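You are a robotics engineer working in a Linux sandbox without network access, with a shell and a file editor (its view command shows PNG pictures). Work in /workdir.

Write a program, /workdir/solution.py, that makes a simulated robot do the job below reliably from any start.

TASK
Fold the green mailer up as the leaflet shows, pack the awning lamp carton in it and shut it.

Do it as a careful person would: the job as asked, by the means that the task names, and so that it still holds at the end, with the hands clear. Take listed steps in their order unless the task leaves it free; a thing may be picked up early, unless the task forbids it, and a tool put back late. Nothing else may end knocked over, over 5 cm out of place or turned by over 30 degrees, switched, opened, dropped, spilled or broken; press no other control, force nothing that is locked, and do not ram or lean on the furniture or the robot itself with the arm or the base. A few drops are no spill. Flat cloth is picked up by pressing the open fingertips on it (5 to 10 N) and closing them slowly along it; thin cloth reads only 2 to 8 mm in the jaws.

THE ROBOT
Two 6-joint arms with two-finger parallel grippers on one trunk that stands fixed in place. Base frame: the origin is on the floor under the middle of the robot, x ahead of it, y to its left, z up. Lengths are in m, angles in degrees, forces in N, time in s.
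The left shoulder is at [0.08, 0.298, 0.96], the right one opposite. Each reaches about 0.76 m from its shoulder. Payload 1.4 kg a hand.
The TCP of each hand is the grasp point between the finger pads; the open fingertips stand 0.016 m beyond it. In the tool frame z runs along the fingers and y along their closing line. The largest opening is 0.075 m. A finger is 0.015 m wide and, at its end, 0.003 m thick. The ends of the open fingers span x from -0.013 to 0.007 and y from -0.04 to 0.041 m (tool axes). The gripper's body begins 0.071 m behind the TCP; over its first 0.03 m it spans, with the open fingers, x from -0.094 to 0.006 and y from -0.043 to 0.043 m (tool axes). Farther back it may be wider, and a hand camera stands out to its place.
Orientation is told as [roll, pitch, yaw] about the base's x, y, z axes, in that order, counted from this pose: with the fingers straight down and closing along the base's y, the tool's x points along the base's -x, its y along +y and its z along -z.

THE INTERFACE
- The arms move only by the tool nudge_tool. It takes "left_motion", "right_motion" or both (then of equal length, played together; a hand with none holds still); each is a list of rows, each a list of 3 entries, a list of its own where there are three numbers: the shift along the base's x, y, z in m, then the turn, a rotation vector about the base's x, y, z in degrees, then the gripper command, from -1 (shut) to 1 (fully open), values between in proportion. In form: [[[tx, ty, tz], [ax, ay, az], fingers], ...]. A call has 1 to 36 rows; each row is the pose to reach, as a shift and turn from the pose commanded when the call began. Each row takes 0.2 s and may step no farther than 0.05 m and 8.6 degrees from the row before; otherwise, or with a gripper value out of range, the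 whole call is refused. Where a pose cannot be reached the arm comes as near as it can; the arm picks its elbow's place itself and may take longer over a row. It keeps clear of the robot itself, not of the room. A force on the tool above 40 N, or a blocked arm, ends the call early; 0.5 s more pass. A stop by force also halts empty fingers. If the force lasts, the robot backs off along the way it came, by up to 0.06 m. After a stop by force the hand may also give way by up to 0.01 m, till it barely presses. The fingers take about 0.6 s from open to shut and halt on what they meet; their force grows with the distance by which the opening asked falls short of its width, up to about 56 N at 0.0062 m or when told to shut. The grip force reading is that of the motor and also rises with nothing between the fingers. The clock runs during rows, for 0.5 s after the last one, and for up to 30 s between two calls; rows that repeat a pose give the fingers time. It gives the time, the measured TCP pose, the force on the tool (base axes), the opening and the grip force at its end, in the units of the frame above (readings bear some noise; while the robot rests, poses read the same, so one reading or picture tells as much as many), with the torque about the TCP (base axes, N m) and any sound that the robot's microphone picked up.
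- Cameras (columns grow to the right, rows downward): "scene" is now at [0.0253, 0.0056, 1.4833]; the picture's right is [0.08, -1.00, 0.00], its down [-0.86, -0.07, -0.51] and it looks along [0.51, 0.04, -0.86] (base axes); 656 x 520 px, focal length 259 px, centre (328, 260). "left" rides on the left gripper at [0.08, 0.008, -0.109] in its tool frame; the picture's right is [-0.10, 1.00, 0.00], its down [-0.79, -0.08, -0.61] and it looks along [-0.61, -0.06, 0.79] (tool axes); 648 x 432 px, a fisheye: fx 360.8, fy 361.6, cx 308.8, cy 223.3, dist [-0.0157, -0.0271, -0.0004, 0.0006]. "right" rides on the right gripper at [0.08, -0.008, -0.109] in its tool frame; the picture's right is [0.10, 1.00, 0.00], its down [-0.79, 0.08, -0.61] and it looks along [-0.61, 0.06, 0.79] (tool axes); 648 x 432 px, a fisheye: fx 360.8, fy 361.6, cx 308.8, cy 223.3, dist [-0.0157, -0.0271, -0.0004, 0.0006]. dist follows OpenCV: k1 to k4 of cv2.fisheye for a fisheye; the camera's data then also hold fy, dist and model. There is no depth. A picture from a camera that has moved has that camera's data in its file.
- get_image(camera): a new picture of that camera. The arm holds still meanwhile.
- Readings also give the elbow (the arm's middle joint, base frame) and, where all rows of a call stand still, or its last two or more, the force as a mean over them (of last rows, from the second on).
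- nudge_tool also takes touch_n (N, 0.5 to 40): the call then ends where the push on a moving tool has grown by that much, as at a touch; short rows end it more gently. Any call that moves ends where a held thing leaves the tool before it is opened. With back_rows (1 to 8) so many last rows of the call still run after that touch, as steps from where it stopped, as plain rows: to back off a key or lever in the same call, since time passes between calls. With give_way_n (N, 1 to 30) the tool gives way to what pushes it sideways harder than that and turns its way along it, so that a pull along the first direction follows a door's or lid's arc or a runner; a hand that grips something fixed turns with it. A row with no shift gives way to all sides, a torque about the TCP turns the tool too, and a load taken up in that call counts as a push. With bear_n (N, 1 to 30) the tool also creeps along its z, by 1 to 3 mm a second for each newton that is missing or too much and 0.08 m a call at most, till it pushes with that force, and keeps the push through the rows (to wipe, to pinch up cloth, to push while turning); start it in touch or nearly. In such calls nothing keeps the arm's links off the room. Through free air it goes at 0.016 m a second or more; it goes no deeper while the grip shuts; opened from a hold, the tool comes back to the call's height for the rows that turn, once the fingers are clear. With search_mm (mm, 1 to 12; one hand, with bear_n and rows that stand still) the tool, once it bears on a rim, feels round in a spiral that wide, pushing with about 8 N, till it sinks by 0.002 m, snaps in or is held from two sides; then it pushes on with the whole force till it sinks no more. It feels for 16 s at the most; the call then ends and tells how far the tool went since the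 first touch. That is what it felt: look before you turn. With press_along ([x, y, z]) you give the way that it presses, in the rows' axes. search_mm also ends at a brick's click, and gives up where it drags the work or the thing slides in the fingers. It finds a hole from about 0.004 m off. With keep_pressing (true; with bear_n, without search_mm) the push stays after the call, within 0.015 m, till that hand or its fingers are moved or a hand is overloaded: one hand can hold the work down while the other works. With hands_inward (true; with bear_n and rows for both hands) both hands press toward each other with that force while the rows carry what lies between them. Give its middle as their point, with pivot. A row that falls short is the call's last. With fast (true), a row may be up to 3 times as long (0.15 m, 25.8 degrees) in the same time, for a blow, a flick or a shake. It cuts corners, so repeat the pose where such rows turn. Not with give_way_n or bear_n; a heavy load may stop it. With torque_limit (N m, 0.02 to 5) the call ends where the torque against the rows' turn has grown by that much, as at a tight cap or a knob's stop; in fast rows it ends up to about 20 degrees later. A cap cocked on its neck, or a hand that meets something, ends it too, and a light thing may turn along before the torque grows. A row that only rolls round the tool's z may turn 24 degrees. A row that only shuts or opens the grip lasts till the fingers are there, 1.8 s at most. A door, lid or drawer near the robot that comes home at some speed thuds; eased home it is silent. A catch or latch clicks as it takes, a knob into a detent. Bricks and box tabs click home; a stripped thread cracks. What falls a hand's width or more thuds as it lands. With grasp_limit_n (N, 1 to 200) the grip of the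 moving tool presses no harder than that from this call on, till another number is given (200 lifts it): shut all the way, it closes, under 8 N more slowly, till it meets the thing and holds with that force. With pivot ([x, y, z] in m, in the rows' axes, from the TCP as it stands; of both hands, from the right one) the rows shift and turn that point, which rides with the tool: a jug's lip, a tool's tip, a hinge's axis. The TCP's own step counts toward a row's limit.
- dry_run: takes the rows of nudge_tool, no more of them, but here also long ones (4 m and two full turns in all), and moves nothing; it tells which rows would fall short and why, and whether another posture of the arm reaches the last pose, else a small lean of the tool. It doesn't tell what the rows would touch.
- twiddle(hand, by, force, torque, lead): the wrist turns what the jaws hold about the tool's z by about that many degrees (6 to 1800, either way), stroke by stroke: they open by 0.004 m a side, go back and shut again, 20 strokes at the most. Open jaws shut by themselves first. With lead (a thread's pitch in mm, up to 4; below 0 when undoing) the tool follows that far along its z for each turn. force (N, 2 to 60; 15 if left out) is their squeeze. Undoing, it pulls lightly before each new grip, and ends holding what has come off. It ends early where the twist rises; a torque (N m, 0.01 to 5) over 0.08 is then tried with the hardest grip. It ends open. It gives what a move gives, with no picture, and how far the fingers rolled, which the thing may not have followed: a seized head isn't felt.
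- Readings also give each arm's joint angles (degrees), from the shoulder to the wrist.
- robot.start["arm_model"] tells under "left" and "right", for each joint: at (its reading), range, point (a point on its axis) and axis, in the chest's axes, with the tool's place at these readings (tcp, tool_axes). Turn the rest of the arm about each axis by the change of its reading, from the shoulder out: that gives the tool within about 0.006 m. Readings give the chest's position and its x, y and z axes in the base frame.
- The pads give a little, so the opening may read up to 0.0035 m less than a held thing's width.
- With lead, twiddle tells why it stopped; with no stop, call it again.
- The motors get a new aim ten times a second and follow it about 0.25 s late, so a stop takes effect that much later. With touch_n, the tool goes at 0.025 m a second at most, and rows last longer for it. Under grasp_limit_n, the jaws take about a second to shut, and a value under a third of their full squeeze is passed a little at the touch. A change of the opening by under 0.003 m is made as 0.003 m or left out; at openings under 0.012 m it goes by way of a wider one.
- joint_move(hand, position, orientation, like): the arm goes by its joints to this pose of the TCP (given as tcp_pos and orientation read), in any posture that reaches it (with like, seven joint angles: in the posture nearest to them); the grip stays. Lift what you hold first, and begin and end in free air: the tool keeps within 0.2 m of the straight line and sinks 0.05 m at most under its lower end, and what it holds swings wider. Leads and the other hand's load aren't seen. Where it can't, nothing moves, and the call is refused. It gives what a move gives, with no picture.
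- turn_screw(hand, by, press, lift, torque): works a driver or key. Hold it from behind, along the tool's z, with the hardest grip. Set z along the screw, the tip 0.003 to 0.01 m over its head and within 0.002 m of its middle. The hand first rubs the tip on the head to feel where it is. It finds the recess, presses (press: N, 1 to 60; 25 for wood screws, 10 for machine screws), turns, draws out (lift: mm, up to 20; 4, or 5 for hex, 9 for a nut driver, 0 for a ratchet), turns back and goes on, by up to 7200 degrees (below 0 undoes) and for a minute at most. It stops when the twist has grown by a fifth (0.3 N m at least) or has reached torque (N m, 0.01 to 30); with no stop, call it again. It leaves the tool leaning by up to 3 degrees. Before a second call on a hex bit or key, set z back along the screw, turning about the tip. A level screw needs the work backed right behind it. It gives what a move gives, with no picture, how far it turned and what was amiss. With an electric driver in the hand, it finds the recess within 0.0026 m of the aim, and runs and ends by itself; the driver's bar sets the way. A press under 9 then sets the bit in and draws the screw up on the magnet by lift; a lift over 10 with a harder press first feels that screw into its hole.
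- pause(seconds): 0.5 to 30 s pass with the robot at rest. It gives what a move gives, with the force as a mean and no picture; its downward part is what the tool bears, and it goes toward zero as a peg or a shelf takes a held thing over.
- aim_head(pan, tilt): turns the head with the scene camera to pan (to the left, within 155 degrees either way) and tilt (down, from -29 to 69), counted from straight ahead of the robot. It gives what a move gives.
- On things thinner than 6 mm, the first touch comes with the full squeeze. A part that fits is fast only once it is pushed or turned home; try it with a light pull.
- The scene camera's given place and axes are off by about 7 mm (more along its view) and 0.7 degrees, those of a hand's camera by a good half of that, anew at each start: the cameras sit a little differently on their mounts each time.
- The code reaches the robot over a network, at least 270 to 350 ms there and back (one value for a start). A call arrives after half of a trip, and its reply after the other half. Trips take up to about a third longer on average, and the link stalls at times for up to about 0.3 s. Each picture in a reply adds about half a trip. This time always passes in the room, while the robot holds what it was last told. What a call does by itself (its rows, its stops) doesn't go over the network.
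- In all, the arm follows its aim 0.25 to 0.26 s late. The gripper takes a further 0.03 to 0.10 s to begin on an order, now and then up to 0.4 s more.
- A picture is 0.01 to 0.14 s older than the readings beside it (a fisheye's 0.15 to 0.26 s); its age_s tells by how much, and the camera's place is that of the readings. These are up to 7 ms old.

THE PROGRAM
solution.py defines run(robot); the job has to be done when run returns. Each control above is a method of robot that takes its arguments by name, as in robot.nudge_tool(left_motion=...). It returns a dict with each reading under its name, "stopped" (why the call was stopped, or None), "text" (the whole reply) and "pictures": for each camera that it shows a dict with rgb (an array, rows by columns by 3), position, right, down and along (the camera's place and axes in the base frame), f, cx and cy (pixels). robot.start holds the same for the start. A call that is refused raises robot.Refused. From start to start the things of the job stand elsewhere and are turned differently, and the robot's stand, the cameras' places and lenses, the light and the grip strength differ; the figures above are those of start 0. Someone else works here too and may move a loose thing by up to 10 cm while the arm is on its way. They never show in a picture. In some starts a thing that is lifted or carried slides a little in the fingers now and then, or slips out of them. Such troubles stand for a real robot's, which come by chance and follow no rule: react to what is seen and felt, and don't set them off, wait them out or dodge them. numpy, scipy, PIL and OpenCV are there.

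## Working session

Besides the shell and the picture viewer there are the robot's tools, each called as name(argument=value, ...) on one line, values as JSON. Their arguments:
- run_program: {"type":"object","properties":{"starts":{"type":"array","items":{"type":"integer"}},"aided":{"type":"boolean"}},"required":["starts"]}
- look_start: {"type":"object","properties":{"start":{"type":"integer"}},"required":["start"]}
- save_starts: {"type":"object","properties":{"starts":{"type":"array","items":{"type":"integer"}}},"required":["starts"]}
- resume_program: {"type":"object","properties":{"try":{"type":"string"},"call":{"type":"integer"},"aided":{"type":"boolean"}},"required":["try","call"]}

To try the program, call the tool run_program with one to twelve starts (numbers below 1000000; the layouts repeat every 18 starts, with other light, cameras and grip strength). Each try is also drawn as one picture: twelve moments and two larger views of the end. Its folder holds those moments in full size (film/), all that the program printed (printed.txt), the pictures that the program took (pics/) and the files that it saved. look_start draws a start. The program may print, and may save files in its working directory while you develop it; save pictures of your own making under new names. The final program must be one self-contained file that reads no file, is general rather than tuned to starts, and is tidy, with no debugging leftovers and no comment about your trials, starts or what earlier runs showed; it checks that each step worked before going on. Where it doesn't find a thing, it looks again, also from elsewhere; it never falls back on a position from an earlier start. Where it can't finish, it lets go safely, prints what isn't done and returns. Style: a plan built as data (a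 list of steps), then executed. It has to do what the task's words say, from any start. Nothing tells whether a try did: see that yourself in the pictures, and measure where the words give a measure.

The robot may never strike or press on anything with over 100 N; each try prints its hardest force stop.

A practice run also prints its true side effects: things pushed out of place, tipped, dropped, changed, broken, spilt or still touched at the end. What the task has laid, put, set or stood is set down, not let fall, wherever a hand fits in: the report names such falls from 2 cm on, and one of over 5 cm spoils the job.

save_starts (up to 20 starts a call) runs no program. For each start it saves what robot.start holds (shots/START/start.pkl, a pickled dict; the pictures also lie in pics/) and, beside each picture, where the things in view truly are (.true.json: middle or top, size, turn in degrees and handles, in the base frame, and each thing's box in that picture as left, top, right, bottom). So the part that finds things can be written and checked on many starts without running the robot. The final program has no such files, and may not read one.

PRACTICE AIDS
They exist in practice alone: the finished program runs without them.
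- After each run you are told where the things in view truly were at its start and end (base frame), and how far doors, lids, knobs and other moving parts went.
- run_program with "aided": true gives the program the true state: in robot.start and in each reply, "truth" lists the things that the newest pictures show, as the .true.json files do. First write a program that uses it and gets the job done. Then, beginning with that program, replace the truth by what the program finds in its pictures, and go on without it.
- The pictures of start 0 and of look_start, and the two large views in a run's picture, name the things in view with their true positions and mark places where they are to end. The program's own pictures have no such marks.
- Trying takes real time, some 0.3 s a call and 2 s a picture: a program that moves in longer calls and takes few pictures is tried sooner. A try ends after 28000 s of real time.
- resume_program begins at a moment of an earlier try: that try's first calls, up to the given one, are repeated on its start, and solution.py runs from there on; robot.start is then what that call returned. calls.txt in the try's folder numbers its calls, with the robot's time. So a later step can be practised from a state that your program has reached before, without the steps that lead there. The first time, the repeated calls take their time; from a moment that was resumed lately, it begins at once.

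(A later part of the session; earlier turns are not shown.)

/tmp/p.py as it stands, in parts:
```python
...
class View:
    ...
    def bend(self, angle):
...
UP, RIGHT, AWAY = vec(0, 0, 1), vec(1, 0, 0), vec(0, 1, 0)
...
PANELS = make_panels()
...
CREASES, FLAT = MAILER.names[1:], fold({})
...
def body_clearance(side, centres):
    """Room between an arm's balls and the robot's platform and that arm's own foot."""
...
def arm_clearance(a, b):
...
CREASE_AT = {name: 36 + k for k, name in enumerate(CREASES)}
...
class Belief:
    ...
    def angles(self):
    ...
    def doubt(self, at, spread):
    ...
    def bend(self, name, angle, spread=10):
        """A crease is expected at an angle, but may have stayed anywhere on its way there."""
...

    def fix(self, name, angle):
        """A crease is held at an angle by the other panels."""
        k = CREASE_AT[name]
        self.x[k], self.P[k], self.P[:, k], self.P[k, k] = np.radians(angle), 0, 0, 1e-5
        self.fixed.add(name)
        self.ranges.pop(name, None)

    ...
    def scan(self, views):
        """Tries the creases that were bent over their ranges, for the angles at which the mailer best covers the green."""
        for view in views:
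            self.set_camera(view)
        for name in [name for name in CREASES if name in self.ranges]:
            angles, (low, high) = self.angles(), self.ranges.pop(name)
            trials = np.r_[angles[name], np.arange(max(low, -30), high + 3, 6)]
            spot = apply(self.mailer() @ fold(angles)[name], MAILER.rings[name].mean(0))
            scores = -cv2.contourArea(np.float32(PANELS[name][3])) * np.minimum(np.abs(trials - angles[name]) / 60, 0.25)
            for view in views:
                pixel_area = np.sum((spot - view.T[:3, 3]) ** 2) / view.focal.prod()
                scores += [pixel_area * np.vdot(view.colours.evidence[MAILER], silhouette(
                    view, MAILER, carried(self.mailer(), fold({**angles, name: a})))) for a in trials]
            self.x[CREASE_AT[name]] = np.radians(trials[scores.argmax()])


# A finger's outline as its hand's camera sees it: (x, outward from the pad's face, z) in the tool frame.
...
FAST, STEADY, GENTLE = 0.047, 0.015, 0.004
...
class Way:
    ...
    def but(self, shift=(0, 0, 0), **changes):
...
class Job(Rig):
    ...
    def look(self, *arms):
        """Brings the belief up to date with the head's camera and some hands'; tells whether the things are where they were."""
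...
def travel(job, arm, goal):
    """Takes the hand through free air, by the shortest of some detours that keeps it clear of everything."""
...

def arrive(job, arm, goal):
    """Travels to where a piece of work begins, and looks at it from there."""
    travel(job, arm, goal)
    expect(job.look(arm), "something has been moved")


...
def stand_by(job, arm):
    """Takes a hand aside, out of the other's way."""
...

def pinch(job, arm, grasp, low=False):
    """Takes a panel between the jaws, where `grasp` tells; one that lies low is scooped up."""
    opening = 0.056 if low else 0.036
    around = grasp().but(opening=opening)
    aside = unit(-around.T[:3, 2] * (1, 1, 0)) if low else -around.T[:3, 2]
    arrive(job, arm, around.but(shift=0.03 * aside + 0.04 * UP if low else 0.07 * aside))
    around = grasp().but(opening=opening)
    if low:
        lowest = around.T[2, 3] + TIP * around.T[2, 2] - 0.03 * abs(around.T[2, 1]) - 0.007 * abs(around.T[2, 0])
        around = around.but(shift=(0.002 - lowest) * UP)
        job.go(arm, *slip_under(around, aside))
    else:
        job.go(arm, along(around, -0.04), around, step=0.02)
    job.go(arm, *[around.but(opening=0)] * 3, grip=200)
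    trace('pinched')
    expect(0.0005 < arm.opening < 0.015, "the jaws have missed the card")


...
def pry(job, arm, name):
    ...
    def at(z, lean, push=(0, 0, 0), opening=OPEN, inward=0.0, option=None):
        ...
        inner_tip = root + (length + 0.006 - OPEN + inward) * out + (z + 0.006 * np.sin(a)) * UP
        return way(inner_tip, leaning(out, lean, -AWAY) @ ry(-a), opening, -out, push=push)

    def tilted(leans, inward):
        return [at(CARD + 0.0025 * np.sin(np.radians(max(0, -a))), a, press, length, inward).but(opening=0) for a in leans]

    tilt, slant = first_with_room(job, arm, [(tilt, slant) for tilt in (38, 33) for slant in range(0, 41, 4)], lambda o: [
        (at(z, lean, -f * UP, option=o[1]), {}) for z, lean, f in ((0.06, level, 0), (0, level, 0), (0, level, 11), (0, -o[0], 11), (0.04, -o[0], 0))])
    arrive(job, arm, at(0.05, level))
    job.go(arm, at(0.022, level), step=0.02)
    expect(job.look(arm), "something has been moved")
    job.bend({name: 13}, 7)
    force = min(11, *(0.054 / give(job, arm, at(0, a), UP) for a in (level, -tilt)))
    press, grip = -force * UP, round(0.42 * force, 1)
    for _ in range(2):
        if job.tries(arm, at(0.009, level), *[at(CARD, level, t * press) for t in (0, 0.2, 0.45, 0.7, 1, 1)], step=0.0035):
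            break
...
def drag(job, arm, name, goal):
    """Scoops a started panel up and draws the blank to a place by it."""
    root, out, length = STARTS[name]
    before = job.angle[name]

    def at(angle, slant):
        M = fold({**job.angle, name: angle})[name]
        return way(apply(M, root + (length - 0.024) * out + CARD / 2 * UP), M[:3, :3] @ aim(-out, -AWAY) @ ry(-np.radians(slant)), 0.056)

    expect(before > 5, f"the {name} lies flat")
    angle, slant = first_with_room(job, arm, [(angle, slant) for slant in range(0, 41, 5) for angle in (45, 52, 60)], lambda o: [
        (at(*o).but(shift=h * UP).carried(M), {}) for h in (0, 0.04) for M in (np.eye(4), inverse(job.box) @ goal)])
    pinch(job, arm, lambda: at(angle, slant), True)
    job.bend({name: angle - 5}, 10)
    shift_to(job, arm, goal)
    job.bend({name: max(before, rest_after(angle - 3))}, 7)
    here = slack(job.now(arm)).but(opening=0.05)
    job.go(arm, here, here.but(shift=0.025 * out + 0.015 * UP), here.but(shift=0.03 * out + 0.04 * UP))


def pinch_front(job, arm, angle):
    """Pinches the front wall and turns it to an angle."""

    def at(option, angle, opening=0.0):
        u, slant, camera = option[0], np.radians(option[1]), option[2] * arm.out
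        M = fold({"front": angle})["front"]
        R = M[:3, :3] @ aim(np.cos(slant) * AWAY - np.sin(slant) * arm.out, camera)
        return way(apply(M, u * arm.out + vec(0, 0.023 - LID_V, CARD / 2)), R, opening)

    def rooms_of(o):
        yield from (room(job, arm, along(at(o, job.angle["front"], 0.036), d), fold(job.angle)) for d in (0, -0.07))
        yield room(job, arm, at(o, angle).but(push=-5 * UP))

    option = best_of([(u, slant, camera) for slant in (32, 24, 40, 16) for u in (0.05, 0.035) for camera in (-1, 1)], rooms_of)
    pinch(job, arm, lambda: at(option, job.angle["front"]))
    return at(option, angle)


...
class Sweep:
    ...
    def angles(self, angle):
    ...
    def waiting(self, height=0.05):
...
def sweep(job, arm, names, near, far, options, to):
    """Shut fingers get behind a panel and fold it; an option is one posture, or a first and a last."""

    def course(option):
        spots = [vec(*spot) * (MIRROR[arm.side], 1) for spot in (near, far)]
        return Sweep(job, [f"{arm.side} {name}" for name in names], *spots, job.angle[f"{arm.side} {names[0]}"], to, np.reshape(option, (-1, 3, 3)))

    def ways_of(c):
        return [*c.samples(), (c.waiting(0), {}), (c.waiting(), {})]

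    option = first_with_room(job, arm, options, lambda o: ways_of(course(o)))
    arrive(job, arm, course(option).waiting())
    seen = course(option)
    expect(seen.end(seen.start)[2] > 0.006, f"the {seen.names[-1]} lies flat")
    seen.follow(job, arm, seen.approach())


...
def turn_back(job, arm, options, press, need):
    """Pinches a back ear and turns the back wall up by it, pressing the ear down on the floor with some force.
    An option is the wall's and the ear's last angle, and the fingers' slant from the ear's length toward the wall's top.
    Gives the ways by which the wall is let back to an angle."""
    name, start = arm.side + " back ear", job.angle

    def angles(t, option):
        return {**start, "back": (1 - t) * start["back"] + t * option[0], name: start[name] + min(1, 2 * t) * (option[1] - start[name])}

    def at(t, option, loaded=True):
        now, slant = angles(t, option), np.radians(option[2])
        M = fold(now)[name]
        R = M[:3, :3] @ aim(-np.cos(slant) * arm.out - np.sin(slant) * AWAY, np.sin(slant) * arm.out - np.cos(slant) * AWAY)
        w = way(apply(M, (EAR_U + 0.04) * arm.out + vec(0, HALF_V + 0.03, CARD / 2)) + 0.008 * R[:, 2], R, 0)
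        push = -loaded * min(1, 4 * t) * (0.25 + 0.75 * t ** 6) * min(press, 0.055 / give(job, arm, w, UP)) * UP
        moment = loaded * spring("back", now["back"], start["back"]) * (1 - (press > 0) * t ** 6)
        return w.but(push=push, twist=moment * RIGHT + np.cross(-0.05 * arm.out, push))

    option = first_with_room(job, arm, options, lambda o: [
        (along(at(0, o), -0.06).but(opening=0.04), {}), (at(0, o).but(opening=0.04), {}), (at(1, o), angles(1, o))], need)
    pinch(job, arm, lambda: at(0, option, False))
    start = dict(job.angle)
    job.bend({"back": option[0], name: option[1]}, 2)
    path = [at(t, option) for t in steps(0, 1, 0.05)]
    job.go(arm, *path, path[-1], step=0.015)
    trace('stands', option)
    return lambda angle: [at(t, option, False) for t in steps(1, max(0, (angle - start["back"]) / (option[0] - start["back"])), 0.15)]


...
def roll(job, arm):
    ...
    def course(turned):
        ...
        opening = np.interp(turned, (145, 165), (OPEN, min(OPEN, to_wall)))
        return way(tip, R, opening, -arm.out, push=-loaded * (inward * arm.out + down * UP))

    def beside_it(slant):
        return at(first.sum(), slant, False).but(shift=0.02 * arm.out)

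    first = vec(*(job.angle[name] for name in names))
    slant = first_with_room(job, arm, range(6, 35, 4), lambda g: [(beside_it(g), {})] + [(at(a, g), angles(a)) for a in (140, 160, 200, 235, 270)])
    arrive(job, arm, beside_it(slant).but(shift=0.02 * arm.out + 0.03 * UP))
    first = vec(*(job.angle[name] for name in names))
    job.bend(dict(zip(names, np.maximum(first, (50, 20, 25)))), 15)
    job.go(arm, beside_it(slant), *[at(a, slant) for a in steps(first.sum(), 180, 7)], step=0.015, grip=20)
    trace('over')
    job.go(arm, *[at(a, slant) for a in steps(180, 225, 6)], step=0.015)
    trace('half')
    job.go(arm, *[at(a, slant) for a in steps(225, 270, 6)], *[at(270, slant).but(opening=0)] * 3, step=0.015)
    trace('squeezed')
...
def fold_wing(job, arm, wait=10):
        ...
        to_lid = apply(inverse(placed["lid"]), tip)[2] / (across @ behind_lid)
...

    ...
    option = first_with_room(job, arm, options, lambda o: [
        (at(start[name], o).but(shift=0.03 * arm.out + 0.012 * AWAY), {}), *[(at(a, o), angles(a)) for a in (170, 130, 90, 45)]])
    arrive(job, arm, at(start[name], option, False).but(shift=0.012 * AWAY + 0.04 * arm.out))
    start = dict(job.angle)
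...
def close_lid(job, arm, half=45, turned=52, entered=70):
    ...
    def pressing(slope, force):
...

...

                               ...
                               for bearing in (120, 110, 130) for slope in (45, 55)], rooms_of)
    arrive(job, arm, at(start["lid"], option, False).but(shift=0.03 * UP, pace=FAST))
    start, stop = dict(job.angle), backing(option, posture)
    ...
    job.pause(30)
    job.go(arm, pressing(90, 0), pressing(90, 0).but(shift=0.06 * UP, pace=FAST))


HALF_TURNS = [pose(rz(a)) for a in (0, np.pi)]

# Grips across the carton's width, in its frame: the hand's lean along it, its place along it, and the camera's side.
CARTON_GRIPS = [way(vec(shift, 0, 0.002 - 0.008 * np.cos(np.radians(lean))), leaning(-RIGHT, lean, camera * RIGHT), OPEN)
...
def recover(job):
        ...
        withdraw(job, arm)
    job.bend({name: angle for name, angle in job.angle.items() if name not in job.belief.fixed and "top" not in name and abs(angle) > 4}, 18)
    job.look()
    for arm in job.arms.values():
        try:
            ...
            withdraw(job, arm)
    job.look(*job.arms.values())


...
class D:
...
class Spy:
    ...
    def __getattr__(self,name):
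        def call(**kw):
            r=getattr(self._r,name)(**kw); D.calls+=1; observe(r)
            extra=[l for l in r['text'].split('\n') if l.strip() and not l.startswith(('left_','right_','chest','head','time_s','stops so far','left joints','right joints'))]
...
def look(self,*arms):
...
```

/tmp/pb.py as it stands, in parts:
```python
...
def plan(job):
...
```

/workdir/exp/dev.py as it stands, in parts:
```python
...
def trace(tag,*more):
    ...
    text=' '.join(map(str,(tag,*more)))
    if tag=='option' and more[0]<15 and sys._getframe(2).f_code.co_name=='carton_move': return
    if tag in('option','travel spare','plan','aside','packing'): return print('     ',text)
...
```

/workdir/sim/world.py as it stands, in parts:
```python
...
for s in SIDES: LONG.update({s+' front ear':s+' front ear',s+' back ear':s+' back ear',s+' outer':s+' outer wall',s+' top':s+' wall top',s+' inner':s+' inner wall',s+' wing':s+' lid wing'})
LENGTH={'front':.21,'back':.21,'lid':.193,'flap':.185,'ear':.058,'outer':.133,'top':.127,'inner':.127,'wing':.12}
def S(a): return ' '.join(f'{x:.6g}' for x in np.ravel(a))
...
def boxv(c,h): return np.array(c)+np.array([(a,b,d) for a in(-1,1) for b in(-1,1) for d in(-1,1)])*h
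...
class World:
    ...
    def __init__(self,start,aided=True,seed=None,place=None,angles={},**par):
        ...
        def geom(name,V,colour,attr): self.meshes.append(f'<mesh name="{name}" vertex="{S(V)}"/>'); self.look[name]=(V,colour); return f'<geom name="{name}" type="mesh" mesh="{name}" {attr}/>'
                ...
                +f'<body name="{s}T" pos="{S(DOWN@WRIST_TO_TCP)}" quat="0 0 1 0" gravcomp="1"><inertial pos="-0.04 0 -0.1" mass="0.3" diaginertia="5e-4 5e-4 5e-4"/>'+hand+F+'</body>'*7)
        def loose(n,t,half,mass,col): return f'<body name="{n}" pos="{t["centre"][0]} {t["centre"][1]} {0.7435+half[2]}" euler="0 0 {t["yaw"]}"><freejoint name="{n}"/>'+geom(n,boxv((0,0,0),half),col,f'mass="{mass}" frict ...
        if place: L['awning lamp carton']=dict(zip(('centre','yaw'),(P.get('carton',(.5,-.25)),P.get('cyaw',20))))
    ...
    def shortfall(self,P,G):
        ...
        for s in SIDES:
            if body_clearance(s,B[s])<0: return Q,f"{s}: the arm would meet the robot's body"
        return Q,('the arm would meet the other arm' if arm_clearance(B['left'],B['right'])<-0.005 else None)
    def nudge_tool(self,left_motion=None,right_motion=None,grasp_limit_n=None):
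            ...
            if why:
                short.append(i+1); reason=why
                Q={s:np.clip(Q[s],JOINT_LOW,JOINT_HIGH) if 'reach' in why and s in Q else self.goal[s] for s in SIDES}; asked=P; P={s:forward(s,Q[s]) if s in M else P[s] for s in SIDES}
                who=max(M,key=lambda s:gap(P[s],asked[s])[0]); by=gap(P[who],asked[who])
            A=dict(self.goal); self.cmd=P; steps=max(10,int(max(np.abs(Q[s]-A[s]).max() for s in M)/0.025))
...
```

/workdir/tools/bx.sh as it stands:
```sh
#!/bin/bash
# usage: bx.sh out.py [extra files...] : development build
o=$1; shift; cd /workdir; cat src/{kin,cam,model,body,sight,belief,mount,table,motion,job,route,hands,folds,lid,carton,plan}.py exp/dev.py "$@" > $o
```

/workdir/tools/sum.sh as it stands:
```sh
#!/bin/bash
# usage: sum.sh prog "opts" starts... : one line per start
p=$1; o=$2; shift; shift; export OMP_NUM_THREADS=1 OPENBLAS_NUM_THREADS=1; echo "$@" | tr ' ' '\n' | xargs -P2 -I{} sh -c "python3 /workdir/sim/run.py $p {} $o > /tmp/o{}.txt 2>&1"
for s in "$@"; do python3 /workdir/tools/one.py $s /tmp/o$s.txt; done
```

```bash
cd /workdir; grep -v "option [24] " /tmp/o7.txt | cut -c1-170 | sed -n '/== fold_outer_wall l/,/== stand_back/p' | head -20; grep -v "option [24] " /tmp/o7.txt | cut -c1-170 | sed -n '/== pack/,$p' | head -24; echo; echo 13; grep -v "option [24] " /tmp/o13.txt | cut -c1-170 | head -24
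```

```text
== fold_outer_wall l [249] 479s @395,179,-90  LFE=85
    look 250 l [414,360] box[-1,1]+0 carton[1,-11]+0 l[1,1,1] LFE:91/85 LI:15/19 RBE:82/89 RO:32/27 RT:0/28 RI:36/21 
  started [253] 488s @393,181,-90 l[-222,-11,42]w0 r[54,-71,40]w2 LO=8 LT=6 LI=24
  stage 57 short -1 gain 1.0 [254] 490s @392,179,-90 l[-170,-10,91]w0 r[55,-73,40]w2 LO=35 LT=18 LI=34
  stage 92 short -8 gain 0.98 [255] 492s @389,174,-91 l[-108,-5,66]w0 r[56,-71,40]w2 LFE=97 LBE=98 LT=67 LI=57
    look 256 l [372,158] box[2,-4]+0 carton[-3,-5]+1 l[0,2,0] front:78/82 LFE:90/85 LBE:74/79 LO:28/17 LT:0/34 LI:16/28 RBE:83/89 RO:32/27 RT:1/28 RI:39/21 
== fold_outer_wall l [258] 495s @390,183,-89  LFE=85 LBE=79 LO=17 LT=34 LI=28
      option 9 0.002
    look 259 l [375,139] box[1,0]+0 carton[-2,-8]+1 l[1,-1,1] front:74/82 LFE:89/85 LBE:75/79 LO:24/17 LT:0/34 LI:14/28 RBE:83/89 RO:31/27 RT:1/28 RI:39/21 
  started [262] 503s @393,182,-90 l[-165,-4,37]w0 r[58,-74,40]w0 LO=34
  stage 92 short -3 gain 1.0 [263] 506s @390,172,-91 l[-119,0,64]w0 r[59,-71,40]w1 LFE=89 LBE=94 LO=84 LT=29 LI=24
    look 264 l [381,149] box[-1,-4]-1 carton[-6,-2]+1 l[7,1,2] front:74/81 LBE:75/79 LO:66/40 LT:0/31 LI:15/24 RBE:82/88 RO:33/26 RT:0/28 RI:36/20 
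== stand_back l [266] 508s @395,186,-89  LFE=85 LBE=79 LO=40
== pack r [444] 839s @381,154,-108  
      packing -0.321
      option 14 -0.384
      option 14 -0.338
      option 14 -0.401
      option 14 -0.451
      option 14 -0.453
      option 14 -0.352
      option 14 -0.27
      option 14 -0.28
      option 14 -0.216
      aside -0.216
      option 80 -0.19
   TEXT 446 right hand SHORT: row 15 (row 15: right: out of reach [ 12.  92. -76. -85.   1. -59.]; short by 0.000 m and 0.0 degrees)
   TEXT 447 right hand SHORT: row 1 (row 1: right: out of reach [ 12.  91. -72. -90.   2. -62.]; short by 0.000 m and 0.0 degrees)
   TEXT 448 right hand SHORT: row 1 (row 1: right: out of reach [ 12.  93. -72. -93.   2. -66.]; short by 0.000 m and 0.0 degrees)
   TEXT 449 right hand SHORT: row 1 (row 1: right: out of reach [ 11.  96. -74. -98.   3. -73.]; short by 0.000 m and 0.0 degrees)
   TEXT 450 right hand SHORT: row 1 (row 1: right: out of reach [ 10.  96. -75. -99.   0. -73.]; short by 0.000 m and 0.0 degrees)
pack: the right hand was stopped
   TEXT 451 right hand SHORT: row 1 (row 1: right: out of reach [ 10.  96. -75. -99.   0. -73.]; short by 0.000 m and 0.0 degrees)
   TEXT 452 right hand SHORT: row 1 (row 1: right: out of reach [ 10.  97. -76. -98.   0. -73.]; short by 0.000 m and 0.0 degrees)
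   TEXT 453 right hand SHORT: row 1 (row 1: right: out of reach [ 10.  97. -76. -97.   0. -73.]; short by 0.000 m and 0.0 degrees)
    look 454 r [498,54] box[1,-3]+0 carton[1,-9]+1 r[-6,0,-4]  
== pack r [456] 854s @381,154,-108  

13
    look 5 l [496,336] box[-1,-4]-1 carton[0,4]+0 l[2,2,0]  
    look 8 r [477,302] box[0,-2]-1 carton[0,4]+0 r[-1,2,0]  
      plan left right 0.0 [(0.34, 0.17, -90), (0.41, 0.17, -90)]
== park r [10] 13s @307,184,-85  
   TEXT 11 right hand SHORT: row 4 (row 4: right: the arm would meet the robot's body; short by 0.039 m and 5.2 degrees)
park: the right hand was stopped
    look 12 r [497,389] box[1,-2]-1 carton[-1,4]-0 r[-1,3,-1]  
== park r [14] 18s @307,184,-85  
== pry l left back ear [15] 23s @307,184,-85  
    look 16 l [469,272] box[1,-4]-0 carton[1,5]+1 l[0,0,-1]  
    look 19 l [461,225] box[1,-4]-0 carton[1,5]+1 l[0,0,-1]  
  landed [22] 32s @307,184,-85 l[-136,92,2]w75 
  caught 11 38 0 [24] 35s @307,184,-85 l[-137,92,6]w60 LBE=6
  tilted [25] 38s @307,184,-85 l[-129,92,23]w59 LBE=40
    look 26 l [456,228] box[1,-4]-0 carton[0,5]+1 l[0,0,0]  
== drag l left back ear [28] 40s @306,181,-85  LBE=11
    look 30 l [484,337] box[0,-4]-0 carton[0,4]+1 l[2,1,-1]  
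  pinched [34] 52s @306,174,-86 l[-133,92,31]w1 LBE=45
    look 35 l [496,263] box[2,-4]-0 carton[-1,4]+1 l[0,-1,-3]  
  dragged [37] 54s @341,169,-92 tilt(1, 3) l[-133,93,30]w1 back=-4 lid=4
    look 38 l [501,322] box[0,-3]-0 carton[0,4]+1 l[2,1,-3]  
== pry l left inner [40] 56s @342,166,-92 tilt(1, 1)  LBE=22
    look 41 l [494,294] box[1,-3]-0 carton[0,4]+0 l[0,1,-2]  
    look 44 l [491,242] box[1,-3]-0 carton[0,4]+0 l[0,1,-2]  
```

```bash
cd /workdir; grep -h "RT=\|LT=\|RO=\|LO=" runs/039*/log.txt | cut -c1-190 | head -50; ls /tmp/b/ | head -20; grep -h "LT=" /tmp/b/o7.txt | cut -c1-170 | head
```

```text
[244] over 507s @439,177,-86 l[-107,35,33]w2 r[79,-7,76]w58 front=89 back=88 LFE=92 LBE=92 LO=47 LI=16 RFE=93 RBE=93 RO=90 RT=41 RI=34
[246] half 510s @439,177,-86 l[-107,35,33]w2 r[82,-7,46]w42 RT=95
[250] hard 516s @439,178,-86 l[-106,34,33]w2 r[99,-5,31]w8 RT=70 RI=110
[256] seated 527s @439,178,-86 l[-106,34,33]w2 r[99,-5,26]w9 RT=80 RI=101
[264] over 542s @442,169,-86 l[-86,-13,66]w60 r[97,-7,25]w9 LO=90 LT=48 LI=36 RBE=90
[266] half 545s @441,169,-86 l[-90,-15,39]w42 r[97,-6,25]w9 LT=96
[270] hard 551s @441,169,-86 l[-104,-14,22]w9 r[97,-6,25]w9 LT=72 LI=108
[276] seated 561s @439,170,-86 l[-104,-15,21]w9 r[97,-5,25]w9 LT=80 LI=101
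[292] pressed 582s @439,171,-86 l[-241,-42,149]w75 r[100,-5,110]w0 RT=88 RI=92
[303] pressed 598s @439,171,-86 l[-100,-5,108]w0 r[243,-39,146]w75 LT=86 LI=93
o115.txt
o133.txt
o151.txt
o169.txt
o187.txt
o205.txt
o25.txt
o43.txt
o61.txt
o7.txt
o79.txt
o97.txt
[70] started 182s @400,180,-91 l[-219,-5,40]w0 r[52,-73,40]w2 LO=8 LT=6 LI=26
[71] stage 184s @402,179,-91 l[-167,-6,90]w0 r[53,-73,40]w2 LO=38 LT=16 LI=34
[72] stage 186s @402,176,-91 l[-101,-4,70]w0 r[54,-73,40]w2 back=32 LFE=98 LBE=109 LO=54 LT=65 LI=50
[73] left 190s @400,181,-91 l[-226,-11,153]w0 r[53,-72,40]w2 back=39 LFE=91 LBE=93 LO=21 LT=33 LI=25
[84] over 220s @404,185,-83 l[-111,32,24]w2 r[85,-12,67]w58 front=85 lid=0 LFE=87 LBE=81 LT=30 LI=21 RFE=90 RO=90 RT=45 RI=34
[91] over 238s @408,186,-83 l[-85,-11,61]w58 r[105,-14,28]w8 LFE=90 LBE=90 LO=90 LT=49 LI=37
[92] half 240s @411,185,-83 tilt(1, 1) l[-90,-17,35]w43 r[105,-14,28]w9 LO=86 LT=74 LI=62
[93] squeezed 244s @412,185,-83 tilt(1, 1) l[-105,-21,15]w9 r[105,-14,29]w8 LO=90 LT=90 LI=91
```

```bash
cd /workdir; grep -n "def fold_outer\|def sweep\|outer" exp/steps.py | head; sed -n '/^def sweep/,/^def rock/p' exp/steps.py | cut -c1-200 | head -60
```

```text
247:    length = {"front": 0.3, "back": 0.34, "lid": 0.28, "flap": 0.26, "ear": 0.058, "outer": 0.133, "top": 0.127, "wing": 0.12, "inner": 0.127}
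365:def sweep(job, arm, name, near, far, postures, to, also=(), wait=0):
423:# The course of a roll: all three creases together, the outer wall, the hand's lean, its push inward and down.
429:    """One finger rolls the inner wall over the ears and down while the other raises the outer wall; then they squeeze it home."""
432:    names = outer, top, inner = [f"{arm.side} {n}" for n in ("outer", "top", "inner")]
448:        to_wall = -apply(inverse(placed[outer]), tip)[2] / min(-1e-3, placed[outer][:3, 2] @ across)
500:        print('   seat', k, [float(job.angles[arm.side + n]) for n in (' outer', ' top', ' inner')], arm.opening, arm.squeeze)
def sweep(job, arm, name, near, far, postures, to, also=(), wait=0):
    """Shut fingers get behind a panel and fold it."""
    job.refresh()
    course = first_with_room(job, arm, [Sweep(job, (name, *also), near, far, job.angle[name], to, np.reshape(R, (-1, 3, 3))) for R in postures], lambda c: [
        *c.samples(), *[(c.at(c.start).but(shift=0.018 * c.aside + h * UP), {}) for h in (0, 0.05)]])
    under, aside = course.at(course.start, False), course.aside
    travel(job, arm, under.but(shift=0.018 * aside + 0.05 * UP))
    job.look(arm)
    approach = [under.but(shift=a * aside + b * UP, pace=c) for a, b, c in ((0.018, 0.015, STEADY), (0.013, 0.003, GENTLE), (0, 0, 0.006))]
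    course.follow(job, arm, slip_under(under, aside) if course.flat else approach, wait)


def raise_front(job, arm, to=148, start=33):
    """While the other hand rocks the blank backward, the fingers get under the front wall; then the other hand
    presses the floor down, and they fold the wall over."""
    job.refresh()
    helper, s = job.other(arm), MIRROR[arm.side]

    def course_of(u, lean, first, last):
        return Sweep(job, ["front"], (s * u, -0.119), (s * u, -0.1285), start, to,
                     [leaning(-AWAY, a, arm.out) @ ry(-np.radians(g)) for a, g in ((lean, first), (30, last))])

    def entry(c):
        R = c.postures[0][:3, :3]
        tips = [behind(c.names, c.angles(20), c.far + d * AWAY, R)[0] for d in np.arange(0, 0.06, 0.001)]
        return way(min(tips, key=lambda tip: abs((tip + SHUT_FINGERS @ R.T)[:, 2].min() - 0.001)) + 0.009 * AWAY, R, 0)

    def rooms_of(option):
        c, press = option
        yield from (room(job, helper, press, c.placed(a), partner=c.at(to)) for a in (to, 110, 90, 75, 60))
        yield from (room(job, arm, w, fold(angles), partner=press) for w, angles in c.samples())
        yield from (room(job, arm, entry(c).but(shift=-0.024 * AWAY + h * UP), partner=press) for h in (0.01, 0.05))

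    course, press = best_of([(course_of(u, lean, *slants), holding(job, helper, vec(s * (u - 0.008), PP['hv'], 0), posture, 21, -0.15 * AWAY))
                             for lean in (29, 22, 15) for u in (0.03, 0.0) for slants in ((20, 42), (28, 50), (15, 35))
                             for posture in ((80, 30, 60), (90, 35, 90), (70, 35, 70), (90, 44, 90), (80, 25, 40))], rooms_of, 0.015)
    under = entry(course)
    travel(job, arm, under.but(shift=-0.02 * AWAY + 0.07 * UP))
    job.look(arm)
    job.go(arm, under.but(shift=-0.027 * AWAY + 0.045 * UP))
    back_up = rock(job, helper)
    job.go(arm, under.but(shift=-0.024 * AWAY + 0.012 * UP), under.but(shift=0.006 * UP, pace=0.008), under.but(shift=-0.001 * UP, pace=GENTLE),
           *[under.but(shift=-0.001 * UP, push=t * (2.5 * AWAY - 4 * UP)) for t in (0.3, 0.7, 1)], step=0.015)
    job.show('under')
    job.go(helper, *back_up, step=0.008)
    job.box = job.box @ pose(p=((inverse(job.box) @ arm.measured() - under.T)[1, 3] + 0.009) * AWAY)
    travel(job, helper, slack(press).but(shift=0.07 * UP))
    bear_down(job, helper, press, 0.008)
    print('   box error', ((inverse(job.box) @ job.true_box)[:2, 3] * 1e3).round(1))
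    course.follow(job, arm, [job.now(arm).toward(course.at(start), t) for t in (0.3, 0.6, 1)], 30)
    job.go(helper, helper.holding.carried(inverse(job.box)).but(push=-14 * UP))
    helper.holding = helper.wanted()


def slanted(R, slants):
    return [R @ ry(-np.radians(a)) for a in slants]


# The course of a roll: all three creases together, the outer wall, the hand's lean, its push inward and down.
ROLL = np.array([(100, 30, 55, 0.3, 0), (140, 55, 55, 0.5, 0), (158, 72, 48, 1.2, 0.3), (178, 91, 30, 2.2, 0.8),
```

```bash
cd /workdir; grep -l "RO=\|LO=" runs/*/log.txt | tr '\n' ' '; for f in runs/035*/log.txt runs/027*/log.txt runs/038*/log.txt; do echo $f; grep -A7 "== fold_outer\|== outer" $f | grep -v look | cut -c1-170 | head -16; done; grep -n "def fold_outer_wall" -A4 exp/*.py | head -12 | cut -c1-220
```

```text
runs/016_start2/log.txt runs/016_start4/log.txt runs/022_start7/log.txt runs/026_start25/log.txt runs/031_start25/log.txt runs/033_start25/log.txt runs/034_start25/log.txt runs/035_start25/log.txt runs/038_start25/log.txt runs/039_start25/log.txt runs/040_start25/log.txt runs/041_start25/log.txt runs/035_start25/log.txt
runs/027_start0/log.txt
runs/027_start22/log.txt
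runs/027_start25/log.txt
runs/027_start31/log.txt
runs/038_start25/log.txt
```

```bash
cd /workdir; grep -h -B5 -A2 "RO=\|LO=" runs/035*/log.txt | grep -v "look" | cut -c1-150 | head -30; grep -n "'outer'\|\" outer\"\| outer'" exp/m*.py | cut -c1-260 | tail -3
```

```text
      to 168 short 2.7 model 1.9 gain 0.8 missing 0.4 dq [ 1. -0.  2. -1. -1.  1.] [4.1, 2.4, 1.4]
[174] swept 383s @432,168,-84 l[-52,-77,39]w3 r[62,-63,39]w0 
[176] left 387s @432,168,-84 l[-52,-78,39]w3 r[146,-42,128]w0 RFE=93
== 23 sweep right right outer
[182] started 397s @431,168,-84 l[-52,-77,39]w3 r[230,-9,33]w0 RO=4 RT=5 RI=20
[183] stage 400s @432,169,-84 l[-51,-78,39]w3 r[176,-7,88]w0 RO=37 RT=11 RI=28
      to 57 short 7.1 model 0.8 gain 1.0 missing 1.4 dq [ 1. -2. -1.  0. -0.  1.] [-0.4, -2.2, -2.4]
[184] stage 403s @432,169,-84 l[-52,-78,39]w3 r[103,-6,73]w0 RFE=118 RBE=97 RO=94 RT=2 RI=14
      to 92 short -7.2 model 2.4 gain 1.16 missing -2.1 dq [ 1.  3.  1. -3.  2.  0.] [-0.3, -3.8, 7.2]
[185] swept 403s @432,169,-84 l[-52,-78,39]w3 r[103,-6,73]w0 RFE=124
[187] left 407s @432,169,-84 l[-51,-78,39]w3 r[233,-9,152]w0 RFE=93 RBE=93 RO=47
== 24 stand_by right 
== 25 unpinch left 
--
      to 168 short -5.6 model 1.9 gain 0.8 missing -0.8 dq [-1. -1.  1.  1.  1. -1.] [5.2, 2.5, -2.2]
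[212] swept 448s @436,173,-84 l[-63,-60,28]w0 r[37,-75,41]w3 
[214] left 452s @436,173,-84 l[-141,-31,133]w0 r[37,-75,41]w3 LFE=92
== 29 sweep left left outer
[220] started 462s @436,173,-84 l[-227,-10,37]w0 r[37,-75,41]w3 LO=6 LT=6 LI=23
[221] stage 465s @436,173,-84 l[-172,-7,83]w0 r[37,-75,41]w3 LO=39 LT=11 LI=29
      to 57 short 7.2 model 0.8 gain 1.0 missing 1.8 dq [-1. -2.  1. -0.  3. -2.] [3.6, 5.2, -0.7]
[222] stage 467s @436,173,-84 l[-101,-9,70]w0 r[37,-75,41]w3 LFE=147 LBE=100 LO=97 LT=3 LI=16
      to 92 short -8.2 model 2.4 gain 1.21 missing -2.9 dq [-1.  3.  1. -3. -0. -0.] [-1.2, 4.4, 9.3]
[223] swept 467s @436,173,-84 l[-101,-9,70]w0 r[37,-75,41]w3 LFE=150
[225] left 471s @436,173,-84 l[-230,-10,149]w0 r[37,-75,41]w3 LFE=92 LBE=92 LO=48
== 30 raise_back left 
   option 2 of 21 0.008
--
== 31 set_front right 
[235] upright 488s @437,173,-84 l[-108,33,31]w2 r[37,-67,41]w3 front=92
exp/m4.py:7:    def flap(a): g=MIRROR[a.side]; return (sweep,a,a.side+' outer',(g*0.158,-0.005),(g*0.238,-0.005),slanted(leaning(a.out,40,-AWAY),range(8,41,4)),92,(a.side+' top',a.side+' inner'))
exp/m5.py:9:    def flap(a): g=MIRROR[a.side]; return (sweep,a,a.side+' outer',(g*0.158,-0.005),(g*0.238,-0.005),slanted(leaning(a.out,45,-AWAY),range(8,41,4)),92,(a.side+' top',a.side+' inner'))
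exp/m6.py:8:    def flap(a): g=MIRROR[a.side]; return (sweep,a,a.side+' outer',(g*0.158,-0.005),(g*0.238,-0.005),slanted(leaning(a.out,45,-AWAY),range(8,41,4)),92,(a.side+' top',a.side+' inner'))
```

```bash
cd /workdir; python3 - <<'E'
s=open('sim/world.py').read()
s=s.replace("'top':.127,'inner':.127","'top':.22,'inner':.15")
s=s.replace("""+geom(n,boxv((0,0,0),half),col,f'mass="{mass}" friction="0.5"')+'</body>'""","""+geom(n,boxv((0,0,0),half),col,f'mass="{mass}" friction="0.5"').replace(f'type="mesh" mesh="{n}"',f'type="box" size="{S(half)}"')+'</body>'""")
s=s.replace("""            if body_clearance(s,B[s])<0: return Q,f"{s}: the arm would meet the robot's body"
        return Q,('the arm would meet the other arm' if arm_clearance(B['left'],B['right'])<-0.005 else None)""",
"""            self.depth=-body_clearance(s,B[s])
            if self.depth>0: return Q,f"{s}: the arm would meet the robot's body"
        self.depth=-arm_clearance(B['left'],B['right'])-0.005
        return Q,('the arm would meet the other arm' if self.depth>0 else None)""")
s=s.replace("""            if why:
                short.append(i+1); reason=why
""","""            if why and 'reach' not in why and self.depth<0.012: short.append(i+1); reason=why; who=list(M)[0]; by=(self.depth+0.001,0.01)
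            elif why:
                short.append(i+1); reason=why
""")
open('sim/world.py','w').write(s)
E
grep -v "option [24] " /tmp/o13.txt | cut -c1-190 | sed -n '/== pack/,$p' | head -40
```

```text
== pack r [431] 820s @382,162,-108  
      packing -0.111
      option 14 -0.136
      option 14 -0.096
      option 14 -0.151
      option 14 -0.189
      option 14 -0.19
      option 14 -0.107
      option 14 -0.084
      option 14 -0.047
      option 14 -0.061
      aside -0.047
      option 80 -0.002
    look 433 r [514,155] box[1,-3]+0 carton[-3,0]+0 r[0,-1,-1] flap:52/58 
   TEXT 436 right hand SHORT: row 2 (row 2: right: out of reach [ 27.  83. -63. -73.  -1.  67.]; short by 0.000 m and 0.0 degrees)
   TEXT 437 right hand SHORT: row 1 (row 1: right: out of reach [ 27.  84. -64. -74.  -2.  67.]; short by 0.000 m and 0.0 degrees)
   TEXT 438 right hand SHORT: row 1 (row 1: right: out of reach [ 27.  84. -64. -75.  -2.  67.]; short by 0.000 m and 0.0 degrees)
   TEXT 439 right hand SHORT: row 1 (row 1: right: out of reach [ 27.  84. -64. -76.  -2.  67.]; short by 0.000 m and 0.0 degrees)
   TEXT 440 right hand SHORT: row 1 (row 1: right: out of reach [ 27.  85. -64. -76.  -2.  67.]; short by 0.000 m and 0.0 degrees)
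pack: the right hand was stopped
   TEXT 441 right hand SHORT: row 1 (row 1: right: out of reach [ 27.  85. -64. -76.  -2.  67.]; short by 0.000 m and 0.0 degrees)
   TEXT 442 right hand SHORT: row 1 (row 1: right: out of reach [ 27.  85. -64. -76.  -2.  67.]; short by 0.000 m and 0.0 degrees)
   TEXT 443 right hand SHORT: row 1 (row 1: right: out of reach [ 27.  85. -64. -75.  -2.  67.]; short by 0.000 m and 0.0 degrees)
    look 444 r [516,133] box[1,-3]+0 carton[-1,2]-0 r[-3,1,-1] flap:53/58 
== pack r [446] 837s @382,162,-108  
      packing -0.102
      option 14 -0.137
      option 14 -0.096
      option 14 -0.151
      option 14 -0.189
      option 14 -0.19
      option 14 -0.106
      option 14 -0.093
      option 14 -0.045
      option 14 -0.06
      aside -0.045
      option 80 -0.0
    look 448 r [501,91] box[1,-3]+0 carton[-2,1]+0 r[-1,0,-1] flap:53/58 
    look 451 r [511,165] box[1,-3]+0 carton[-2,1]+0 r[-1,0,-2] flap:51/58 
== pack r [453] 848s @381,162,-108  
```

```bash
cd /workdir; sed -i "s/sys._getframe(2).f_code.co_name=='carton_move'/any(f.name=='carton_move' for f in traceback.extract_stack())/; s/if tag=='option' and more\[0\]<15 and/if tag=='option' and/" exp/dev.py; grep -v "option [24] \|option 14" /tmp/o13.txt | cut -c1-190 | sed -n '/== close_lid/,$p' | head -40
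```

```text
== close_lid l [481] 894s @381,162,-108  
    look 483 l [479,140] box[1,-3]+0 l[1,3,-3] RFE:86/90 RBE:86/90 
  lowered (-0.035, 14, 18) (120, 55, 0.005) [486] 910s @381,162,-108 l[35,-22,160]w41 lid=45 flap=68
    look 488 r [354,213] box[1,-2]-0 r[-1,0,-1] RFE:86/90 RBE:86/90 
  backs [491] 919s @381,162,-108 l[35,-22,160]w41 r[41,80,50]w0 
  turned [492] 923s @380,162,-108 l[35,-27,121]w39 r[41,78,50]w0 lid=60 flap=103
  entered [493] 927s @381,162,-108 l[35,-36,91]w42 r[41,78,50]w0 lid=76
  shut [495] 932s @379,163,-109 l[35,-71,67]w60 r[40,79,50]w0 front=91 back=91 lid=87 flap=54
    look 498 l [261,52] box[1,-2]+0 l[-4,1,-2] lid:88/60 flap:90/56 RFE:85/90 RBE:86/90 
The mailer is folded, packed and shut.
END front=87 back=84 lid=49 flap=59 LO=90 LI=90 LW=103 RO=90 RI=90 RW=103 carton [2,-9,19] 179 977s

sim 977 real 247 {'k': 1.23, 'mu_f': 0.6, 'mu_c': 0.48, 'sett': 0.59}
```

```bash
cd /workdir; python3 - <<'E'
def sub(f,*pairs):
    s=open(f).read()
    for a,b in pairs:
        assert s.count(a)==1,(f,a,s.count(a))
        s=s.replace(a,b)
    open(f,'w').write(s)
open('/workdir/tools/ed.py','w').write('''def sub(f,*pairs):
    f=f if '/' in f else f'/workdir/src/{f}.py'; s=open(f).read()
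    for a,b in pairs:
        assert s.count(a)==1,(f,a,s.count(a))
        s=s.replace(a,b)
    open(f,'w').write(s)
''')
sub('src/belief.py',('''    def fix(self, name, angle):''','''    def question(self, names, spread=48):
        """Some creases may stand quite otherwise than believed."""
        for name in set(names) - self.fixed:
            angle = self.angles()[name]
            self.ranges[name] = angle - spread, angle + spread

    def fix(self, name, angle):'''),
('scores = -cv2.contourArea(np.float32(PANELS[name][3])) * np.minimum(np.abs(trials - angles[name]) / 60, 0.25)',
 'scores = -min(cv2.contourArea(np.float32(PANELS[name][3])), 0.008) * np.minimum(np.abs(trials - angles[name]) / 60, 0.25)'),
('''            self.x[CREASE_AT[name]] = np.radians(trials[scores.argmax()])
''','''            self.x[CREASE_AT[name]] = np.radians(trials[scores.argmax()])
            self.doubt(CREASE_AT[name], np.radians(5) * (scores.argmax() > 0))
'''))
sub('src/route.py',('''def arrive(job, arm, goal):
    """Travels to where a piece of work begins, and looks at it from there."""
    travel(job, arm, goal)
''','''def arrive(job, arm, goal, *creases):
    """Travels to where a piece of work begins, and looks at it from there, above all at some creases."""
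    travel(job, arm, goal)
    job.belief.question(creases)
'''))
sub('src/hands.py',('def pinch(job, arm, grasp, low=False):','def pinch(job, arm, grasp, *creases, low=False):'),
('0.04 * UP if low else 0.07 * aside))','0.04 * UP if low else 0.07 * aside), *creases)'),
('arrive(job, arm, at(0.05, level))','arrive(job, arm, at(0.05, level), name)'),
('pinch(job, arm, lambda: at(angle, slant), True)','pinch(job, arm, lambda: at(angle, slant), name, low=True)'),
('pinch(job, arm, lambda: at(option, job.angle["front"]))','pinch(job, arm, lambda: at(option, job.angle["front"]), "front")'))
sub('src/folds.py',('arrive(job, arm, course(option).waiting())','arrive(job, arm, course(option).waiting(), course(option).names[0])'),
('pinch(job, arm, lambda: at(0, option, False))','pinch(job, arm, lambda: at(0, option, False), "back", name)'),
('arrive(job, arm, beside_it(slant).but(shift=0.02 * arm.out + 0.03 * UP))','arrive(job, arm, beside_it(slant).but(shift=0.02 * arm.out + 0.03 * UP), outer, inner)'))
sub('src/lid.py',('pinch(job, arm, lambda: at(0, option, False))','pinch(job, arm, lambda: at(0, option, False), "lid", "flap")'),
('.but(shift=0.012 * AWAY + 0.04 * arm.out))','.but(shift=0.012 * AWAY + 0.04 * arm.out), name)'),
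('.but(shift=0.03 * UP, pace=FAST))','.but(shift=0.03 * UP, pace=FAST), "lid", "flap")'),
('''pressing(90, 0).but(shift=0.06 * UP, pace=FAST))
''','''pressing(90, 0).but(shift=0.06 * UP, pace=FAST))
    for hand in (helper, arm):
        stand_by(job, hand)
    job.belief.question(("lid", "flap"), 80)
    job.look(helper, arm)
'''))
sub('src/plan.py',('''    job.bend({name: angle for name, angle in job.angle.items() if name not in job.belief.fixed and "top" not in name and abs(angle) > 4}, 18)
    job.look()
''','''    job.look()
'''),('''    job.look(*job.arms.values())
''','''    job.belief.question(name for name in CREASES if "top" not in name)
    job.look(*job.arms.values())
'''))
sub('exp/dev.py',("            r=getattr(self._r,name)(**kw)","            if D.t>globals().get('LIMIT',1500): raise KeyError('too long')\n            r=getattr(self._r,name)(**kw)"))
E
tools/bx.sh /tmp/p.py; time tools/sum.sh /tmp/p.py "film=0 recover=1" 7 6
```

```text
7 FAIL lid=1 flap=1 LW=101 RW=0 carton [118,462,16] 67 722s | drag: the mailer has slipped from the jaws | fold_flap: the jaws have missed the card | fold_flap: the jaws have missed the card | fold the tuck flap and the far wing: fold_flap has not worked (+4)
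6 OK lid=97 flap=81 LW=102 RW=103 carton [1,-12,19] -3 950s | lock_wall: something has been moved | lock_wall: something has been moved | shut the lid: close_lid has not worked 
real	3m39.906s
user	6m30.717s
sys	0m2.681s
```

```bash
cd /workdir; grep -B6 -A2 "drag: the" /tmp/o7.txt | cut -c1-200; grep -A12 "== fold_flap" /tmp/o7.txt | cut -c1-170 | head -16;  echo; grep -B3 "lock_wall: some" /tmp/o6.txt | cut -c1-220; sed -n '1,/== pry/p' /tmp/o6.txt | cut -c1-150;  sed -n '/== close_lid/,$p' /tmp/o6.txt | cut -c1-170
```

```text
    look 22 l [483,226] box[-1,-3]-0 carton[-4,0]-0 l[0,1,0]  
== drag l left back ear [24] 37s @345,194,-89  LBE=11
    look 26 l [508,276] box[-1,-3]-0 carton[-4,-1]-1 l[2,1,0]  
  pinched [30] 49s @344,190,-90 tilt(1, 2) l[-133,92,30]w2 back=-3 LBE=43
    look 31 l [497,185] box[-1,-4]-1 carton[-4,5]+1 l[1,-1,-2]  
  dragged [33] 50s @346,170,-93 tilt(1, 2) l[-133,92,29]w1 front=3 lid=3
drag: the mailer has slipped from the jaws
    look 35 l [492,234] box[-1,-3]-0 carton[-4,-1]-0 l[1,0,-1] LBE:41/22 
== pry l left inner [37] 55s @351,173,-90  LBE=22
== fold_flap r [343] 656s @368,140,-108  
    look 345 r [386,176] box[1,-3]+1 carton[-5,-3]-1 r[0,-2,1] lid:-4/1 
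  pinched [349] 664s @370,141,-108 l[-14,-20,5]w0 r[63,104,240]w0 lid=-6 flap=6 RW=1
fold_flap: the jaws have missed the card
    look 350 r [384,113] box[1,-3]+1 carton[-5,-4]-1 r[0,-1,0] lid:-3/1 
== fold_flap r [352] 667s @371,142,-108  lid=1 flap=1
    look 353 r [388,168] box[1,-3]+1 carton[-4,-6]-1 r[1,-3,1] lid:-4/1 
  pinched [357] 674s @373,142,-108 l[-12,-21,6]w0 r[62,102,236]w0 front=87 lid=-4 flap=8
fold_flap: the jaws have missed the card
    look 358 r [389,136] box[1,-3]+1 carton[-4,-5]-1 r[0,-3,1] lid:-3/1 
fold the tuck flap and the far wing: fold_flap has not worked
  RECOVER [360] 676s @374,143,-108 l[-11,-22,6]w0 r[104,102,281]w16 lid=1 flap=2 LW=101
    look 362  [363] box[1,-3]+0 carton[-5,-3]-1  lid:-3/2 
    look 365 lr [607,398,457] box[2,-3]+0 carton[-4,-3]-1 l[1,3,-5] r[-2,1,0]  
== hold_box l [368] 689s @374,142,-108  
    look 370 l [520,258] box[2,-3]+0 carton[-5,-2]-1 l[0,1,-1]  

  eased 4.3 [273] 527s @398,176,-88 l[-116,37,29]w2 r[54,-63,118]w30 back=86 LO=15 LI=27
== lock_wall r [273] 527s @398,176,-88  
    look 274 r [480,190] box[2,-3]-1 carton[-1,-6]+1 r[-1,3,0] LFE:88/94 LBE:72/60 LO:55/11 LT:0/15 LI:15/27 RFE:92/87 MOVED
lock_wall: something has been moved
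--
  let go [289] 556s @409,167,-76 l[-141,8,90]w30 r[105,-11,22]w8 lid=-6 LBE=70 LO=16
== lock_wall l [289] 556s @409,167,-76  
    look 290 l [317,244] box[0,-2]-0 carton[1,-4]+1 l[2,-1,-2] front:90/84 back:89/84 lid:-13/-6 LFE:88/94 LT:0/14 LI:40/26 MOVED
lock_wall: something has been moved
    look 5 l [407,390] box[-4,-3]+0 carton[3,4]-3 l[2,1,1]  
    look 8 r [396,340] box[0,-3]-0 carton[1,5]-2 r[-2,0,2]  
      plan left right 0.4 [(0.295, 0.17, -90), (0.41, 0.17, -90)]
== set_aside r [10] 15s @261,70,-108  
      aside 0.012
    look 11 r [378,338] box[-1,-3]+0 carton[1,1]-0 r[-1,0,-4]  
  taken [15] 25s @261,70,-108 r[69,325,16]w53 
    look 17 r [262,69] box[-1,-4]+0 r[-3,3,-3]  
  set [20] 36s @261,70,-108 r[293,129,13]w52 
    look 21 r [380,249] box[-1,-3]-0 carton[1,-1]+0 r[-1,1,-1]  
== park r [23] 38s @261,70,-108  
== pry l left back ear [24] 43s @261,70,-108  
== close_lid l [402] 772s @375,159,-107  
    look 404 l [475,152] box[2,-2]-0 l[1,2,-3]  
  lowered (-0.02, 14, 18) (120, 55, 0.005) [407] 786s @375,159,-107 l[19,-24,155]w43 lid=47 flap=70
    look 409 r [356,200] box[2,-1]+0 r[-1,-1,0] flap:80/71 
  backs [412] 796s @375,158,-107 l[19,-23,155]w44 r[26,79,52]w0 
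  turned [413] 800s @375,158,-107 l[20,-26,123]w39 r[26,78,52]w0 lid=59 flap=102
  entered [414] 804s @375,158,-107 l[20,-34,92]w43 r[26,78,51]w0 lid=75 flap=105
  shut [416] 810s @372,160,-107 l[18,-71,68]w60 r[25,79,51]w0 front=92 back=91 lid=87 flap=56
    look 421 rl [406,396,346] box[2,-2]-0 r[-2,1,-1] l[1,2,-3] flap:97/56 
    look 424 l [408,347] box[2,-2]-0 l[2,2,-3] flap:96/56 
shut the lid: close_lid has not worked
  RECOVER [426] 851s @372,159,-107  front=89 back=84 lid=52
    look 428  [410] box[1,-2]-0  flap:96/56 
    look 431 lr [409,346,368] box[1,-2]-0 l[1,2,-3] r[-2,1,-1] flap:94/56 
== close_lid l [434] 862s @372,159,-107  
    look 436 l [328,125] box[2,-2]-0 l[-1,1,-1]  
  lowered (-0.02, 14, 18) (120, 55, 0.005) [439] 872s @385,155,-106 l[18,-30,157]w42 flap=64
    look 441 r [349,228] box[1,-2]-0 r[-2,-1,0] LW:97/102 RBE:86/90 
  backs [444] 883s @385,155,-106 l[18,-30,157]w42 r[28,79,51]w0 
  turned [445] 887s @385,155,-106 l[19,-29,121]w39 r[27,78,51]w0 lid=64 flap=96
  entered [446] 891s @385,155,-106 l[19,-38,90]w42 r[27,78,51]w0 lid=80
  shut [448] 896s @379,157,-106 l[18,-68,61]w60 r[26,78,51]w0 front=84 lid=96 flap=82
   TEXT 449 right hand SHORT: row 3 (row 3: right: out of reach [ 29.  76. -70. -29. -49. -14.]; short by 0.000 m and 0.0 degrees)
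   TEXT 451 left hand SHORT: row 1 (row 1: right: out of reach [ 29.  76. -70. -29. -49. -14.]; short by 0.000 m and 0.0 degrees)
   TEXT 452 left hand SHORT: row 1 (row 1: right: out of reach [ 29.  76. -70. -29. -49. -14.]; short by 0.000 m and 0.0 degrees)
   TEXT 453 left hand SHORT: row 1 (row 1: right: out of reach [ 29.  76. -70. -29. -49. -14.]; short by 0.000 m and 0.0 degrees)
   TEXT 454 left hand SHORT: row 1 (row 1: right: out of reach [ 29.  76. -70. -29. -49. -14.]; short by 0.000 m and 0.0 degrees)
   TEXT 455 right hand SHORT: row 1 (row 1: right: out of reach [ 29.  76. -70. -29. -49. -14.]; short by 0.000 m and 0.0 degrees)
    look 457 rl [420,326,291] box[1,-2]+0 r[-2,1,-1] l[1,2,-2] lid:84/98 flap:90/81 LW:97/102 RBE:86/90 
    look 460 l [422,292] box[1,-2]+0 l[1,2,-2] lid:83/98 flap:90/81 LW:97/102 RFE:86/90 RBE:86/90 
The mailer is folded, packed and shut.
END front=84 back=84 lid=97 flap=81 LO=90 LI=90 LW=102 RO=90 RI=90 RW=103 carton [1,-12,19] -3 950s

sim 950 real 219 {'k': 1.07, 'mu_f': 0.53, 'mu_c': 0.45, 'sett': 0.59}
```

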